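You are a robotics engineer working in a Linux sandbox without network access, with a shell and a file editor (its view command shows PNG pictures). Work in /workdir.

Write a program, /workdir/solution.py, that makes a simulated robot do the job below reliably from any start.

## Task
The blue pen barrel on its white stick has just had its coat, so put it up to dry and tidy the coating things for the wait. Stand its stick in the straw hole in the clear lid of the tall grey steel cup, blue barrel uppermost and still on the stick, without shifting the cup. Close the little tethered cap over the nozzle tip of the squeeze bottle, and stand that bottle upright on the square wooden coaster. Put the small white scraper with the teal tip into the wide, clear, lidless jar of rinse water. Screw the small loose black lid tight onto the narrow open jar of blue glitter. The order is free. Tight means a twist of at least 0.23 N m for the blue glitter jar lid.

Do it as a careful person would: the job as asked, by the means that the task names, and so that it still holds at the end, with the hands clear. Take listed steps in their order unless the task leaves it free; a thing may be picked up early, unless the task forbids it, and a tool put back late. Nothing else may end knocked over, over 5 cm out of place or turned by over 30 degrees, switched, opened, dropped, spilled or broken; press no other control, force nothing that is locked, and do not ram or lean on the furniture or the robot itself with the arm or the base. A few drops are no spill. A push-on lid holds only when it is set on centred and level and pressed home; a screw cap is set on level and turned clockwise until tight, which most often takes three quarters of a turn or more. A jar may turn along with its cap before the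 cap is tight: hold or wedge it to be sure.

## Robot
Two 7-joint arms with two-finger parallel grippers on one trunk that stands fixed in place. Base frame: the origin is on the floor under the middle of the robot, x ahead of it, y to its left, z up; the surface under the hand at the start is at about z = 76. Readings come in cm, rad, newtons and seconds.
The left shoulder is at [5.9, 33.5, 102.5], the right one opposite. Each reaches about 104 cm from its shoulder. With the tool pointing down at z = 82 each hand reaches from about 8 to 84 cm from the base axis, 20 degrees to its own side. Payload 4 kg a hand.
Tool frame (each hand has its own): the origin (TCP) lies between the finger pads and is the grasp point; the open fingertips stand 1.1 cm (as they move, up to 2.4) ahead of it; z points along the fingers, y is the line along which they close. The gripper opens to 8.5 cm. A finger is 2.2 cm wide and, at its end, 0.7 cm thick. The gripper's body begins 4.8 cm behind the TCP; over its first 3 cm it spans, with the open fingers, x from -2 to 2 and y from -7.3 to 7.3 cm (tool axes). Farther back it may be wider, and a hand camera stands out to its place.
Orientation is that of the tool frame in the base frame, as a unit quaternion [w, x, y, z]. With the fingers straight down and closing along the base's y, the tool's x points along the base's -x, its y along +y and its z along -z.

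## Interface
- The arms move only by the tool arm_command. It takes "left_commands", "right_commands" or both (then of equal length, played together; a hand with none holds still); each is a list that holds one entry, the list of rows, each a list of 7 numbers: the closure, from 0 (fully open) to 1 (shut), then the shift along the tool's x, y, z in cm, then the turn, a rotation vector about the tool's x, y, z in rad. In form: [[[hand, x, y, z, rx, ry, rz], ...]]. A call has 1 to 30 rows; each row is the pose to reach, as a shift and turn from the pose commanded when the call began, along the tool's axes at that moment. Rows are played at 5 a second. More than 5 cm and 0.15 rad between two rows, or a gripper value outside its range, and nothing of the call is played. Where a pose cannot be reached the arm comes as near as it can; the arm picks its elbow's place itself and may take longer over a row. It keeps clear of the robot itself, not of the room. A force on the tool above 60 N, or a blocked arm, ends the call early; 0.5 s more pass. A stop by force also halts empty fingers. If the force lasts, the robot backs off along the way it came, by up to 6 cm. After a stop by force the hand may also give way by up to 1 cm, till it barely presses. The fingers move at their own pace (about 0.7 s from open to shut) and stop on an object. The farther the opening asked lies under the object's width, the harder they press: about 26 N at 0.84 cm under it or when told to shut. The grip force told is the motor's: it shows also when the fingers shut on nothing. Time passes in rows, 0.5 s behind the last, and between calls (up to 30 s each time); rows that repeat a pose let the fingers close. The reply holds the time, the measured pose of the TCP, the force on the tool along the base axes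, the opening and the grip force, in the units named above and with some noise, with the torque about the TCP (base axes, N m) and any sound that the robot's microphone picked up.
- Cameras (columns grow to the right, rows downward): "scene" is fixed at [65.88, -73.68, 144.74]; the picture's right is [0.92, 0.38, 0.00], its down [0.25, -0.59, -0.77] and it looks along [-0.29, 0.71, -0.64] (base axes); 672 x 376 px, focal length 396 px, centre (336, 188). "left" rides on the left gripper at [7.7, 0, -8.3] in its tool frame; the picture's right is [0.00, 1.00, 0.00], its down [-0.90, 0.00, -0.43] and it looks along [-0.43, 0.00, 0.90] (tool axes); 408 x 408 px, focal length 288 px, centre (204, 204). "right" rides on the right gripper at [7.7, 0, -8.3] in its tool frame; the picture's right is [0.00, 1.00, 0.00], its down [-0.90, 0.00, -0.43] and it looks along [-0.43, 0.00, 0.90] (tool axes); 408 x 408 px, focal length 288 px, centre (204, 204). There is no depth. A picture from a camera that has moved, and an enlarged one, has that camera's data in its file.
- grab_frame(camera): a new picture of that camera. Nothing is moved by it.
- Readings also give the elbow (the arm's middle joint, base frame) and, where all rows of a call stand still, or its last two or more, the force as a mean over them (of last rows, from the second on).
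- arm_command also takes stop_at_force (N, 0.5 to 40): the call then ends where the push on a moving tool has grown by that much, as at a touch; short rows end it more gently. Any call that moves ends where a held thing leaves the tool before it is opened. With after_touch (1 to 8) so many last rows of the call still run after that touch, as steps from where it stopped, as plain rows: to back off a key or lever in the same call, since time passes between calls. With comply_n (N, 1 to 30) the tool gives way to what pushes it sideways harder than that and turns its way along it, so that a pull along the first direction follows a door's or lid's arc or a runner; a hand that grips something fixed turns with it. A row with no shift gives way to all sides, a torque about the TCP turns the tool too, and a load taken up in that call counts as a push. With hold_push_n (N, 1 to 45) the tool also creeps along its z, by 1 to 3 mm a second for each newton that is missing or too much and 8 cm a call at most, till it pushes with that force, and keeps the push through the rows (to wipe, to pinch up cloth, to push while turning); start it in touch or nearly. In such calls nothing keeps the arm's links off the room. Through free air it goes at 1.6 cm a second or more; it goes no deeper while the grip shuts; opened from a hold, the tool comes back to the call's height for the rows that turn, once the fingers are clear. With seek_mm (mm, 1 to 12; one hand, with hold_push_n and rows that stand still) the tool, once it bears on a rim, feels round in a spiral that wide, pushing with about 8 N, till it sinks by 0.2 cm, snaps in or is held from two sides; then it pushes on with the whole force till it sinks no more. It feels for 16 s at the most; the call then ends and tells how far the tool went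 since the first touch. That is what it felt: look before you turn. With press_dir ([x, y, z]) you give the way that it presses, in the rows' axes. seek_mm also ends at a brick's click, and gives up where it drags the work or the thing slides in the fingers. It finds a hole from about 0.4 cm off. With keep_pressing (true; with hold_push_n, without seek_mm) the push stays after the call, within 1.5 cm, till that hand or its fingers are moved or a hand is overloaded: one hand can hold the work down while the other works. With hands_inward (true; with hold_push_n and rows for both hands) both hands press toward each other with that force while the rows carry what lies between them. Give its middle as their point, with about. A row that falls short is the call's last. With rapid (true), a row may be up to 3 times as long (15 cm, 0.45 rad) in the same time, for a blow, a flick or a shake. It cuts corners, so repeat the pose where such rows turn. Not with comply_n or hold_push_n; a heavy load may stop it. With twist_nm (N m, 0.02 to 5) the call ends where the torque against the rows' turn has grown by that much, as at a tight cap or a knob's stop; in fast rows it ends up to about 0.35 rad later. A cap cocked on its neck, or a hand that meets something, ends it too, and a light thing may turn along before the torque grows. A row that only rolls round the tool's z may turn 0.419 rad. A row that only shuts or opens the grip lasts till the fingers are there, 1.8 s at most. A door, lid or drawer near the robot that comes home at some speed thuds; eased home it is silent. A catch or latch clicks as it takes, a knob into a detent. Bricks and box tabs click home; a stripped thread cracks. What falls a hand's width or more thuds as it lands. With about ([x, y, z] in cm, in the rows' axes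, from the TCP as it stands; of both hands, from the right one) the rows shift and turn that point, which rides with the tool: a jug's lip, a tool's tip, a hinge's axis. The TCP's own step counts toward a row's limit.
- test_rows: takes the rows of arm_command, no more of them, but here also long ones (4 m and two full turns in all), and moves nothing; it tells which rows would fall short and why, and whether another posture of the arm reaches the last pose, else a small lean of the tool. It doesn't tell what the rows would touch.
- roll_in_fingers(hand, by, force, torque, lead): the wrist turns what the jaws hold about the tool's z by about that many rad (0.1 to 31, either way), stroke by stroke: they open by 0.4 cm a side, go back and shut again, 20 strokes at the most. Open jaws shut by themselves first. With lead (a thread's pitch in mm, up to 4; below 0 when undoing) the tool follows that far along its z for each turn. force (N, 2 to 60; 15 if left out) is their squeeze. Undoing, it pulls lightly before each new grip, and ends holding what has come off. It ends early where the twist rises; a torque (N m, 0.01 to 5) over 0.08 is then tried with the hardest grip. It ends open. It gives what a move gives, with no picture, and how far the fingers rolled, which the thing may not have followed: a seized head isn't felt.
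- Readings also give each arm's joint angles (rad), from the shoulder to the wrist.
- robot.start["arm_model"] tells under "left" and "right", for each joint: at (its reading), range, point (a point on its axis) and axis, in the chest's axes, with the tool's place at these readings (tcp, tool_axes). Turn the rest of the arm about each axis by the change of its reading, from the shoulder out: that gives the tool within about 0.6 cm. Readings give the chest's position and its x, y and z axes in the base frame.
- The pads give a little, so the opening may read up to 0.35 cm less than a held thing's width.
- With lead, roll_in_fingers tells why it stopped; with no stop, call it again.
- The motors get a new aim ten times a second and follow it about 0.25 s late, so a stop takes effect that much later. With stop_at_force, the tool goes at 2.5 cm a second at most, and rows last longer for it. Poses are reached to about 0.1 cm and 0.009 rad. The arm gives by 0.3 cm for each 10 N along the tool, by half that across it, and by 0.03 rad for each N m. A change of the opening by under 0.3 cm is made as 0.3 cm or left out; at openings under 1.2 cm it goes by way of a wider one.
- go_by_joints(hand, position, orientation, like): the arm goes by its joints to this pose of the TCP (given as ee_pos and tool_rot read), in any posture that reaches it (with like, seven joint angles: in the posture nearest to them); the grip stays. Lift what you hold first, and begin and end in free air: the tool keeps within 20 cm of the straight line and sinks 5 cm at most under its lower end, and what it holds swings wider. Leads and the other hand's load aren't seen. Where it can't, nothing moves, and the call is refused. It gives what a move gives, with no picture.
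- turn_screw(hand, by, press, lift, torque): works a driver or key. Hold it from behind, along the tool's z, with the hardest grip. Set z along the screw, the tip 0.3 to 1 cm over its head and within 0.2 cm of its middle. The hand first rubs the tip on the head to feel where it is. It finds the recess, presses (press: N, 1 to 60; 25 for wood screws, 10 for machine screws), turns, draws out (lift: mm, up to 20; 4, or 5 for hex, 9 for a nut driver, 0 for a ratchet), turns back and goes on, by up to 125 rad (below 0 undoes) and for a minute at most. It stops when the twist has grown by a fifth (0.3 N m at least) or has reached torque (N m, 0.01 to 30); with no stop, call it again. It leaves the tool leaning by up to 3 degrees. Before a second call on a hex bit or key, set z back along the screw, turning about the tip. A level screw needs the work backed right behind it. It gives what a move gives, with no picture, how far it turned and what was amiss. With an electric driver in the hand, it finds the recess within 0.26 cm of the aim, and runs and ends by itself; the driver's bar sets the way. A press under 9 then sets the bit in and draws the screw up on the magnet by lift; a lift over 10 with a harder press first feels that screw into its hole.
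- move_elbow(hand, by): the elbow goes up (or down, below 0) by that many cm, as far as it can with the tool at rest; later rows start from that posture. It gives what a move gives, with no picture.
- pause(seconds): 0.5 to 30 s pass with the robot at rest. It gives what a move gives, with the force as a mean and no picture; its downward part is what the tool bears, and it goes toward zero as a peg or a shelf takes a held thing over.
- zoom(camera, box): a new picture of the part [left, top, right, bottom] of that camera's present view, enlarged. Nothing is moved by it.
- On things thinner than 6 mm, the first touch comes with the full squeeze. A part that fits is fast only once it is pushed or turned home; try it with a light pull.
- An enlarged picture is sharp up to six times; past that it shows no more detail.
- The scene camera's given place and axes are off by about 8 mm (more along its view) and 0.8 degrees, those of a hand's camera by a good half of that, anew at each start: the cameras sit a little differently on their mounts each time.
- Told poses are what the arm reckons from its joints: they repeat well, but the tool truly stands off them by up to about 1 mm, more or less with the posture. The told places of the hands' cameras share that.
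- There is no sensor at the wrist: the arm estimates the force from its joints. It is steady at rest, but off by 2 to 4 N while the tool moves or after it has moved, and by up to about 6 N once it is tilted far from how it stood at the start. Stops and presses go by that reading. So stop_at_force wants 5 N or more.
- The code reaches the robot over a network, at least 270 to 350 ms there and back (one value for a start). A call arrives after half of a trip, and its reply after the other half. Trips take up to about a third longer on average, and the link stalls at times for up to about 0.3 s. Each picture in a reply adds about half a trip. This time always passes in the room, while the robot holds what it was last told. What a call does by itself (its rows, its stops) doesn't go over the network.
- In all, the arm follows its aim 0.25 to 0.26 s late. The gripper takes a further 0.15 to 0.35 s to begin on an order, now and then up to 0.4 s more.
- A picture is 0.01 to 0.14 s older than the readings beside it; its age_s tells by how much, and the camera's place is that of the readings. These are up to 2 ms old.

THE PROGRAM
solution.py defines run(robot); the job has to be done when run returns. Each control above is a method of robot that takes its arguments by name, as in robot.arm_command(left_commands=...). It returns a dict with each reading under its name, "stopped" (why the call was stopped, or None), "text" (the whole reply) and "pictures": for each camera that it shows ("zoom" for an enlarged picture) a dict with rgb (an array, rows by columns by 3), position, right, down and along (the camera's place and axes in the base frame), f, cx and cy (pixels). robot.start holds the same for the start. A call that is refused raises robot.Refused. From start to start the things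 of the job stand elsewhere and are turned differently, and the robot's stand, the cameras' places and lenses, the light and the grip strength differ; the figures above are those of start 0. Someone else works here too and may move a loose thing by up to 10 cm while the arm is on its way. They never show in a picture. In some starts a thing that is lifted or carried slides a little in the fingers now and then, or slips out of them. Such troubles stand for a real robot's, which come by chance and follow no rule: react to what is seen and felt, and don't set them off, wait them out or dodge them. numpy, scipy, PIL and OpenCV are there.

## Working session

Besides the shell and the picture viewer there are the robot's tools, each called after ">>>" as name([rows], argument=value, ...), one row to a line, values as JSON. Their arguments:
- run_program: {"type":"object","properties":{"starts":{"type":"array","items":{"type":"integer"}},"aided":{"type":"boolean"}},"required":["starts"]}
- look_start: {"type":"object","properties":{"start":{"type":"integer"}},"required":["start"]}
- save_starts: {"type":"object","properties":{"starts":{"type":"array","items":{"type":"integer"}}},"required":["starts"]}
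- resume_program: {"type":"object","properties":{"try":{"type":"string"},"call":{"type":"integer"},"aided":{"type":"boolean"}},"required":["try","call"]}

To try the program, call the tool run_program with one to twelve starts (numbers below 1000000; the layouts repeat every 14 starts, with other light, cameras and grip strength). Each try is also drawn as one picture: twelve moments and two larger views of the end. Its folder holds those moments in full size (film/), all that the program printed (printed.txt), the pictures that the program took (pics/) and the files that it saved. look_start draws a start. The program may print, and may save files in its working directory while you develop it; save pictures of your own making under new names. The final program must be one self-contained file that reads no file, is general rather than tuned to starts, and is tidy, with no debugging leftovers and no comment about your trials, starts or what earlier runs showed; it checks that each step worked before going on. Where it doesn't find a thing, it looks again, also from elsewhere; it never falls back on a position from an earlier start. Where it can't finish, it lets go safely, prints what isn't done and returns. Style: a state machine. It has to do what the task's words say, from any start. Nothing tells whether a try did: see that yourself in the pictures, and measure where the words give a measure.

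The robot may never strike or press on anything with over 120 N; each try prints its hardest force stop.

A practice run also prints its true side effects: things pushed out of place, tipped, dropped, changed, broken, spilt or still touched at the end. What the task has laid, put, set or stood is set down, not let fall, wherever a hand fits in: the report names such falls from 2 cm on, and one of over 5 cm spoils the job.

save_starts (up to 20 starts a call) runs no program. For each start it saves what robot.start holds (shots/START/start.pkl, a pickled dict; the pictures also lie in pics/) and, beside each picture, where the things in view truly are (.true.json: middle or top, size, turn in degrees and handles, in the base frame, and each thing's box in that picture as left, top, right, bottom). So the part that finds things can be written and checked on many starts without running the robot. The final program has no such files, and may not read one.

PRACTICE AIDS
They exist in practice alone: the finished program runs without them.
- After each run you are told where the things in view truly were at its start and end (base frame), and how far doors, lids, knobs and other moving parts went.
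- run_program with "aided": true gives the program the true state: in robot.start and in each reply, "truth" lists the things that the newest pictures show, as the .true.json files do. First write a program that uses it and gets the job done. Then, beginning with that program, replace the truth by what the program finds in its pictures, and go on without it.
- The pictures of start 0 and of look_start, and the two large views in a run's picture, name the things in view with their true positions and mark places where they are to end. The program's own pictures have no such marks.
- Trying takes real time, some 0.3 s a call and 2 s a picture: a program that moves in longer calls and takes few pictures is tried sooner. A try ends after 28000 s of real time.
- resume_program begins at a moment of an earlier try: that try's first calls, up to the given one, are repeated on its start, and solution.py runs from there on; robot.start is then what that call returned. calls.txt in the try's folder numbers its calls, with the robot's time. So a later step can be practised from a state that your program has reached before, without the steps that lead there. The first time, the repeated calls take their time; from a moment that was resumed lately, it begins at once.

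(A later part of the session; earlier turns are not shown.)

```bash
cd /workdir; cat dev/mock.py dev/mockfull.py dev/mockrand.py dev/trace.py dev/full.py dev/drops.py tools/sumry.py
```

```text
"""Kinematic stand-in for planning tests: no physics, blank pictures."""
import pickle, numpy as np, sys
sys.path.insert(0,'/workdir/dev')
from lib0 import Chain, Rot
class Mock:
    class Refused(Exception): pass
    def __init__(s,n):
        import json
        s.start=pickle.load(open(f'/workdir/shots/{n}/start.pkl','rb'))
        import glob,os
        tr={t['name']:t for f in glob.glob(f'/workdir/shots/{n}/pics/*.true.json') for t in json.load(open(f))['things']}
        if os.path.exists(f'/workdir/runs/006_start{n}/dump.pkl'): tr.update(pickle.load(open(f'/workdir/runs/006_start{n}/dump.pkl','rb'))['truth'])
        tr.setdefault('blue glitter jar lid',dict(name='blue glitter jar lid',centre=[44,20,76.6]))
        s.start['truth']=list(tr.values())
        s.ch={k:Chain(s.start['arm_model'][k],np.array(s.start['chest position'])) for k in('left','right')}
        s.q={k:np.array(s.start[f'{k}_joint angles']) for k in s.ch}; s.w={k:8.5 for k in s.ch}; s.t=0; s.npic=0
    def reply(s,**kw):
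        r=dict(stopped=None,text='clock',clock=round(s.t,1),pictures={}); r['chest position']=s.start['chest position']
        for k in s.ch:
            p,R,_,_=s.ch[k].fk(s.q[k])
            r.update({f'{k}_ee_pos':p[0],f'{k}_tool_rot':Rot.from_matrix(R[0]).as_quat(scalar_first=True),f'{k}_joint angles':s.q[k].copy(),f'{k}_gripper_width':s.w[k],
                      f'{k}_wrist_force':[0,0,0],f'{k}_mean force':[0,0,0],f'{k}_ft_torque':[0,0,0],f'{k}_finger_force':0})
        r.update(kw); return r
    def go_by_joints(s,hand,position,orientation,like):
        s.t+=1+np.abs(s.q[hand]-like).max()/0.35; s.q[hand]=np.array(like); return s.reply()
    def roll_in_fingers(s,**kw): return s.reply()
    def pause(s,seconds): s.t+=seconds; return s.reply()
    def test_rows(s,**kw): return dict(stopped=None,text='ok')
    def arm_command(s,**kw):
        for k in s.ch:
            if f'{k}_commands' in kw:
                rows=np.array(kw[f'{k}_commands'][0]); assert len(rows)<=30
                d=np.diff(np.vstack([np.zeros(7),rows]),axis=0)
                assert np.linalg.norm(d[:,1:4],axis=1).max()<=5 and np.linalg.norm(d[:,4:],axis=1).max()<=.419
                p,R,_,_=s.ch[k].fk(s.q[k])
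                for r in rows:
                    q,ok=s.ch[k].ik(p[0]+R[0]@r[1:4],R[0]@Rot.from_rotvec(r[4:]).as_matrix(),s.q[k],margin=0); s.q[k]=q[0]; s.w[k]=8.5*(1-r[0])
                s.t+=1+.2*len(rows)
        return s.reply()
    def pic(s,camera):
        s.npic+=1
        if camera=='scene': return s.start['pictures']['scene']
        p,R,_,_=s.ch[camera].fk(s.q[camera]); p,R=p[0],R[0]
        return dict(position=p+R@[7.7,0,-8.33],right=R@[0,1,0],down=R@[-.9023,0,-.4312],along=R@[-.4312,0,.9023],f=287.8,cx=204,cy=204,rgb=np.zeros((408,408,3),np.uint8))
    def grab_frame(s,camera): return dict(stopped=None,text='',pictures={camera:s.pic(camera)})
    def zoom(s,camera,box): return dict(stopped=None,text='',pictures={'zoom':s.pic(camera)})
if __name__=='__main__':
    import runpy,os
    os.chdir('/tmp'); m=runpy.run_path('/workdir/solution.py')
    for n in sys.argv[1:]: m['run'](Mock(int(n)))
"""Run the full job on the kinematic mock with truth-based finders."""
import sys,os,glob,time
sys.path.insert(0,'/workdir/dev')
from mock import Mock
os.chdir('/tmp')
src='\n'.join(open(f).read() for f in sorted(glob.glob('/workdir/src/*.py'))+['/workdir/dev/trace.py','/workdir/dev/full.py'])
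open('/tmp/_full.py','w').write(src)
import types
M=types.ModuleType('sol'); sys.modules['sol']=M; exec(compile(src,'/tmp/_full.py','exec'),M.__dict__)
import numpy as np
class Sim(Mock):
    def reply(s,**kw):
        r=super().reply(**kw)
        for k in s.ch:
            if s.obj[k] and s.w[k]<s.obj[k]: r[f'{k}_gripper_width']=s.obj[k]; r[f'{k}_finger_force']=30
        return r
    def arm_command(s,**kw):
        if 'twist_nm' in kw and getattr(s,'strokes',0)>4: kw={k:([v[0][:2]] if 'commands' in k else v) for k,v in kw.items()}
        r=super().arm_command(**kw)
        if 'twist_nm' in kw:
            s.strokes=getattr(s,'strokes',0)+1; s.lidded=True
            if s.strokes>4: r['stopped']='twist'
        return r
def go(n,edit=None):
    sim=Sim(n); sim.obj={'left':0,'right':0}; sim.lidded=False; sim.capped=False
    if edit: edit({t['name']:t for t in sim.start['truth']})
    def find(self,pictures,near=None,within=0,floor=M.TABLE):
        if self is M.STAND: return M.Sighting(self.shapes[0],np.array([86.4,-14.7,76]),np.eye(3),1)
        p,a=M.true_pose(self.name)
        if self is M.BOTTLE and floor>M.TABLE: p=near
        return M.Sighting(self.shapes[int(self is M.GLITTER_JAR and sim.lidded)],M.at_height(p,floor+self.lift),M.turn(M.UP,a or 0),1)
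    M.Thing.find=find; M.Thing.refind=lambda self,pictures,last,**k:last
    def cap(pictures,b):
        ax=M.TRUTH['bottle tip cap']['axis']
        return M.Sighting(M.TIP_CAP,b.place,M.turn(M.UP,M.bearing(ax)-np.pi/2)@M.turn((0,1,0),0 if sim.capped else 1.2),1)
    M.find_tip_cap=cap
    M.Held.remeasure=lambda *a,**k:True
    M.Lens.calibrate=lambda *a:None
    M.RinseScraper.is_done=M.StandPen.is_done=lambda self,arm:self.arm is not None
    if not hasattr(M,'_g'): M._g=M.Chore.grasp; M._a=M.Chore.approach; M._l=M.Arm.let_go; M._s=M.CapBottle.sweep; M._lo=M.Arm.lower
    def grasp(self,thing,plan,opening,width,*a,**k): sim.next=width; return M._g(self,thing,plan,opening,width,*a,**k)
    def approach(self,*a): p=M._a(self,*a); sim.obj[p.arm.side]=sim.next; sim.next=0; return p
    M.Chore.approach=approach
    def let_go(self,by): M._l(self,by); sim.obj[self.side]=0
    def sweep(self): sim.obj={'left':0,'right':0}; r=M._s(self); sim.capped=True; return r
    def lower(self,z,**k): M._lo(self,z+.6,**k); return True
    M.Chore.grasp=grasp; M.Arm.let_go=let_go; M.CapBottle.sweep=sweep; M.Arm.lower=lower
    M.dump=lambda rig:None; M.PICS.clear(); M.NCALL[0]=0
    t=time.process_time(); print('--- start',n); M.run(sim); print('cpu',round(time.process_time()-t))
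if __name__=='__main__':
    for n in sys.argv[1:]: go(int(n))
"""Random layouts on the mock: mockrand.py first last"""
import sys,io,contextlib,os
sys.path.insert(0,'/workdir/dev')
import mockfull as F, numpy as np
def layout(k):
    rng=np.random.default_rng(k); out={}
    def edit(T):
        sh=np.array(T['clear cup lid']['centre'][:2])-(43,-9.6)
        T['blue glitter jar lid']['centre']=[44+sh[0],20+sh[1],76.6]
        placed=[((43,-10),5.3),((44,20),2.4),((86.4,-14.7),8.5),((62,-23),2),((68,-18),2)]
        for name,box,r in (('squeeze bottle',(56,75,-11,15),3.2),('wooden coaster',(58,72,-6,15),7),('rinse water jar',(23,45,3,50),3.7),('blue glitter jar',(24,46,-16,33),2.2),('silicone scraper',(24,47,-16,20),5.2)):
            for _ in range(999):
                p=rng.uniform(box[::2],box[1::2])
                if all(np.linalg.norm(p-q)>r+s+1 for q,s in placed): break
            placed.append((p,r)); T[name]['centre']=[*np.round(p+sh,1),T[name]['centre'][2]]; out[name.split()[-2][:5]]=tuple(np.round(p+sh).astype(int).tolist())
        T['silicone scraper']['yaw']=out['yaw']=int(rng.uniform(-180,180)); a=rng.uniform(0,6.28); T['bottle tip cap']['axis']=[np.cos(a),np.sin(a),0]; out['sh']=sh.round().tolist()
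    return edit,out
if __name__=='__main__':
  for k in (range(int(sys.argv[1]),int(sys.argv[2])) if len(sys.argv)==3 else [int(a) for a in sys.argv[1].split(',')]):
    edit,out=layout(k); s=io.StringIO(); F.M._LOG=open(f'/tmp/rand{k}.txt','w')
    with contextlib.redirect_stdout(s): F.go(k%14,edit)
    bad=[l[:30]+'..'+l.split('): ')[-1][:50] for l in s.getvalue().split('\n') if l.startswith(('Trouble','NOT'))]
    tr=open(f'/tmp/rand{k}.txt').read(); d=(tr.count('Scraper.draw_out'),tr.count('Jar.draw_out'))
    print(k,'ok' if not bad else (out,len(bad),sorted(set(bad))),d if any(d) else '',flush=True,end='\n' if bad else '; ')
# ---- development tracing (not part of the final program)
import pickle, time
np.set_printoptions(precision=2, suppress=True, linewidth=220)
TRUTH={}; PICS=[]; NCALL=[0]; TAG=['']; WATCH=[]; _LOG=open('trace.txt','w')
def log(*a): print(*a,file=_LOG,flush=True)
def _short(t):
    return f"{t['name'][-9:]}:{t.get('centre')}"+(f" now={t['now']}" if 'now' in t else '')+(f" y{t['yaw']} t{t.get('tilt')}" if 'yaw' in t else '')
_call=Rig.call
def _traced(self, control, **kw):
    NCALL[0]+=1
    try: r=_call(self, control, **kw)
    except self.robot.Refused as e:
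        log(f'[{NCALL[0]}] {control} REFUSED',e); raise
    for t in r.get('truth',[]): TRUTH[t['name']]=dict(t,n=NCALL[0])
    seen=[_short(t) for t in r.get('truth',[]) if t['name'] in WATCH]
    if 'left_ee_pos' in r:
        sides=[kw['hand']] if 'hand' in kw else [s for s in ('left','right') if f'{s}_commands' in kw] or ['left','right']
        extra=[l for l in r['text'].split('\n') if not l.startswith(('left_','right_','chest','clock','left joints','right joints'))]
        opts={k:v for k,v in kw.items() if k not in('left_commands','right_commands','hand','position','orientation','like')}
        for s in sides:
            a=getattr(self,s)
            log(f"[{NCALL[0]} t={r['clock']}] {control[:3]} {s[0]} p={a.place} F={a.reading('wrist_force')} T={a.reading('ft_torque')} w={a.width} gf={a.reading('finger_force')}"
                  +(f" dq={np.abs(a.posture-kw['like']).max():.2f}" if 'like' in kw else ''),opts or '',[e.split('; the commanded')[0] for e in extra] or '',*seen)
    else: log(f"[{NCALL[0]}] {control} {kw.get('camera','')} #{len(PICS)}",*seen)
    return r
Rig.call=_traced
_pic=Rig.picture
def _kept(self,data,camera):
    p=_pic(self,data,camera); p.index=len(PICS)
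    PICS.append(dict(data={k:(v if k!='rgb' else cv2.imencode('.png',np.ascontiguousarray(v,np.uint8))[1]) for k,v in data.items()},camera=camera,balls=p.robot_balls,n=NCALL[0],tag=TAG[0],truth=dict(TRUTH),
        hands={a.side:(a.place,a.frame,a.width) for a in self.arms},held={a.side:(a.held.thing.name,a.held.place,a.held.frame) for a in self.arms if a.held}))
    return p
Rig.picture=_kept
def dump(rig):
    pickle.dump(dict(pics=PICS,mounts={k:l.mount for k,l in rig.lenses.items()},truth=TRUTH),open('dump.pkl','wb'))
def truth_start(robot):
    for t in robot.start.get('truth',[]): TRUTH[t['name']]=dict(t,n=0)
def T(name,key='centre'): return np.array(TRUTH[name][key],float)

# ---- dev wrapper for the full job
import traceback
NAMES={'water jar':'rinse water jar','glitter jar':'blue glitter jar','bottle':'squeeze bottle','nozzle':'squeeze bottle','black lid':'blue glitter jar lid','coaster':'wooden coaster'}
def true_pose(name,t=None):
    t=t or TRUTH
    c=lambda n:np.array(t[n]['centre'],float)
    try:
        if name=='scraper':
            a=t['silicone scraper']['yaw']*DEG; return c('silicone scraper')-.5*heading(a+np.pi/2),a+3*DEG
        if name=='pen':
            a=(t['pen stick']['yaw']-90)*DEG; return c('pen stick')+(STICK_GRIP-9.5)*heading(a),a
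        if name=='cup': return c('clear cup lid')-[0,.4,0],None
        if name=='coaster': return c('wooden coaster'),t['wooden coaster']['yaw']*DEG
        return c(NAMES[name]),None
    except KeyError: return None,None
SHAPE_NAME={id(s):(t.name,i) for t in (*Bench.THINGS,NOZZLE) for i,s in enumerate(t.shapes)}; SHAPE_NAME[id(TIP_CAP)]=('tipcap',0)
_fit=Shape.fit
def _fit_logged(self,pictures,posing,guesses,steps,blur):
    t0=time.process_time(); s=_fit(self,pictures,posing,guesses,steps,blur)
    name,i=SHAPE_NAME.get(id(self),('?',0)); p,a=true_pose(name)
    err='' if p is None else f' err={(s.place-p)[:2]}'+('' if a is None else f' da={wrap(s.azimuth-a)/DEG:.0f}')
    if name=='tipcap': err=f' open={np.arccos(s.frame[2,2])/DEG:.0f} true={TRUTH.get("bottle tip cap",{}).get("now")}'
    log(f"   fit {name}{i} pics={[q.index for q in pictures] if len(pictures)<5 else len(pictures)} {s.score:.2f}{'' if s.sure else ' UNSURE'} at {s.place}{err} {time.process_time()-t0:.1f}s")
    return s
Shape.fit=_fit_logged
def _wrap_state(cls,name):
    f=getattr(cls,name)
    def g(self,*a,**k):
        TAG[0]=f'{cls.__name__}.{name}'; log(f'== {TAG[0]} cpu={time.process_time():.0f}')
        try: return f(self,*a,**k)
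        except Trouble as e: log('!! TROUBLE',e); raise
    g.__name__=name; setattr(cls,name,g)
import inspect
for _c in (*Chore.__subclasses__(),Job):
    for _n,_f in list(vars(_c).items()):
        if inspect.isfunction(_f) and not _n.startswith('_') and _f.__code__.co_argcount==1 and _n not in('lift','run'): _wrap_state(_c,_n)
_moved={}
_call2=Rig.call
def _watch_moves(self,control,**kw):
    r=_call2(self,control,**kw)
    for t in r.get('truth',[]):
        if 'centre' in t and 'scrap ' not in t['name']+' ' and t['name'] in MOVERS:
            key=(*t['centre'],t.get('tilt',0)/5,t.get('now',0)/5)
            if t['name'] in _moved and np.abs(np.subtract(key,_moved[t['name']])).max()>0.25: log('   ~~',_short(t))
            if t['name'] not in _moved or np.abs(np.subtract(key,_moved[t['name']])).max()>0.25: _moved[t['name']]=key
    return r
MOVERS={*NAMES.values(),'silicone scraper','pen stick','clear cup lid','bottle tip cap'}
Rig.call=_watch_moves
def run(robot):
    truth_start(robot)
    for t in TRUTH.values():
        if t['name'] in MOVERS: _moved[t['name']]=(*t['centre'],t.get('tilt',0)/5,t.get('now',0)/5); log('   ..',_short(t))
    job=Job(robot)
    try: job.run()
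    except Exception: log(traceback.format_exc()); raise
    finally:
        log('END clock',job.rig.readings['clock'],'cpu',time.process_time()); print('clock',job.rig.readings['clock'],'calls',NCALL[0],'pics',len(PICS))
        dump(job.rig)

# ---- dev: let each thing fall once during its lift or carry, to practise the recovery
_dropped=set(); MODE={}
_move=Arm.move; _leg=Arm.fly_leg
def _mode():
    return MODE.setdefault('m','lift' if round(T('rinse water jar')[1]) in (42,29) else 'carry')
def _drop(self):
    _dropped.add(self.held.thing.name); log('   DROP',self.held.thing.name,self.place)
    c=self.closure; self.play([[max(0,1-(self.width+1.0)/FULL_OPEN),0,0,0,0,0,0]]*3)
    self.play([[c,0,0,0,0,0,0]]*2)
def _move_drop(self,place,frame=None,**o):
    if self.held and self.held.thing.name not in _dropped and place[2]-self.place[2]>1 and (_mode()=='lift' or self.held.thing is BOTTLE):
        _move(self,at_height(place,min(place[2],self.place[2]+8)),frame,**o); _drop(self)
    return _move(self,place,frame,**o)
def _leg_drop(self,goal,splits=3):
    if self.held and self.held.thing.name not in _dropped:
        _dropped.add(self.held.thing.name); _leg(self,self.posture+(goal-self.posture)*0.25,splits); _drop(self)
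    return _leg(self,goal,splits)
Arm.move=_move_drop; Arm.fly_leg=_leg_drop
"""sumry.py folders: one line a run: state sequence oddities, forces after flights, stops"""
import sys,re,glob,collections
for d in sys.argv[1:]:
    L=open(f'{d}/trace.txt').read().split('\n'); st=[l.split()[1] for l in L if l.startswith('== ')]
    c=collections.Counter(st); base={'CapBottle.find':2,'CapBottle.check':3}
    odd={k.replace('CloseGlitter','').replace('Rinse',''):v for k,v in c.items() if not k.startswith('Job.cho') and (v>base.get(k,1) or k.endswith(('draw_out','unscrew','recover')))}
    F=0; state=''; notes=[]
    for l in L:
        if l.startswith('== '): state=l.split()[1].split('.')[1]
        m=re.search(r'F=\[([^\]]*)\]',l)
        if m and ' go_ ' in l: F=max(F,sum(float(x)**2 for x in m[1].split())**.5)
        if 'hold_push' in l: notes.append('seek' if 'seek' in l else 'press')
        if re.search('thud|crack|sound|other arm|left the tool|REFUSED|blocked',l): notes.append(state+':'+l.split()[0]+' '+re.search('thud|crack|sound.{0,30}|other arm|left the tool|REFUSED|blocked',l)[0])
    tw=','.join((re.search(r'stopped in row (\d+)',l) or ['',''])[1] for l in L if 'twist_nm' in l)
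    print(d.split('start')[-1],odd,f'F{F:.0f}',tw,*notes)
```

```bash
cd /workdir; cat src/*.py > solution.py; (python3 dev/mockfull.py 0 1 2 3 4 5 6 > /tmp/m1.txt 2>&1 & sleep 2; python3 dev/mockfull.py 7 8 9 10 11 12 13 > /tmp/m2.txt 2>&1; wait); cat /tmp/m1.txt /tmp/m2.txt | grep -v '^Done' | tr '\n' ' ' | sed 's/--- /\n/g'
```

```text
start 0 clock 503.5 calls 204 pics 52 cpu 15 
start 1 clock 575.2 calls 235 pics 59 cpu 15 
start 2 clock 495.4 calls 202 pics 52 cpu 15 
start 3 clock 569.4 calls 234 pics 59 cpu 28 
start 4 clock 487.1 calls 198 pics 52 cpu 15 
start 5 clock 504.6 calls 204 pics 52 cpu 15 
start 6 clock 528.9 calls 217 pics 55 cpu 14 
start 7 clock 492.3 calls 206 pics 52 cpu 14 
start 8 clock 504.6 calls 203 pics 52 cpu 12 
start 9 clock 572.9 calls 237 pics 59 cpu 15 
start 10 clock 474.0 calls 200 pics 52 cpu 14 
start 11 clock 561.9 calls 234 pics 59 cpu 24 
start 12 clock 479.6 calls 195 pics 52 cpu 13 
start 13 clock 542.1 calls 229 pics 59 cpu 16 
```

```bash
cd /workdir; (timeout 560 python3 dev/mockrand.py 0 22 > /tmp/m1.txt 2>&1 & sleep 2; timeout 560 python3 dev/mockrand.py 22 44 > /tmp/m2.txt 2>&1; wait); cat /tmp/m1.txt; echo; cat /tmp/m2.txt
```

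```text
0 ok ; 1 ok (0, 1); 2 ok ; 3 ok (0, 1); 4 ok ; 5 ok (0, 1); 6 ok ; 7 ok ; 8 ok ; 9 ok ; 10 ok (0, 1); 11 ok (1, 1); 12 ok (0, 1); 13 ok ; 14 ok ; 15 ok (0, 1); 16 ok ; 17 ok ; 18 ok ; 19 ok ; 20 ok ; 21 ok (0, 1); 
22 ok ; 23 ok ; 24 ok ; 25 ok ; 26 ok ; 27 ok (1, 0); 28 ok ; 29 ok ; 30 ok (0, 1); 31 ok ; 32 ok ; 33 ok ; 34 ok ; 35 ok ; 36 ok ; 37 ok ; 38 ok ; 39 ok ; 40 ok ; 41 ok ; 42 ok ; 43 ok ; 
```

```bash
cd /workdir; cat src/*.py dev/trace.py dev/full.py > solution.py; python3 -c "import ast;ast.parse(open('solution.py').read())"; df -h . | tail -1
```

```text
/dev/vda        252G  3.2G   78G   4% /
```

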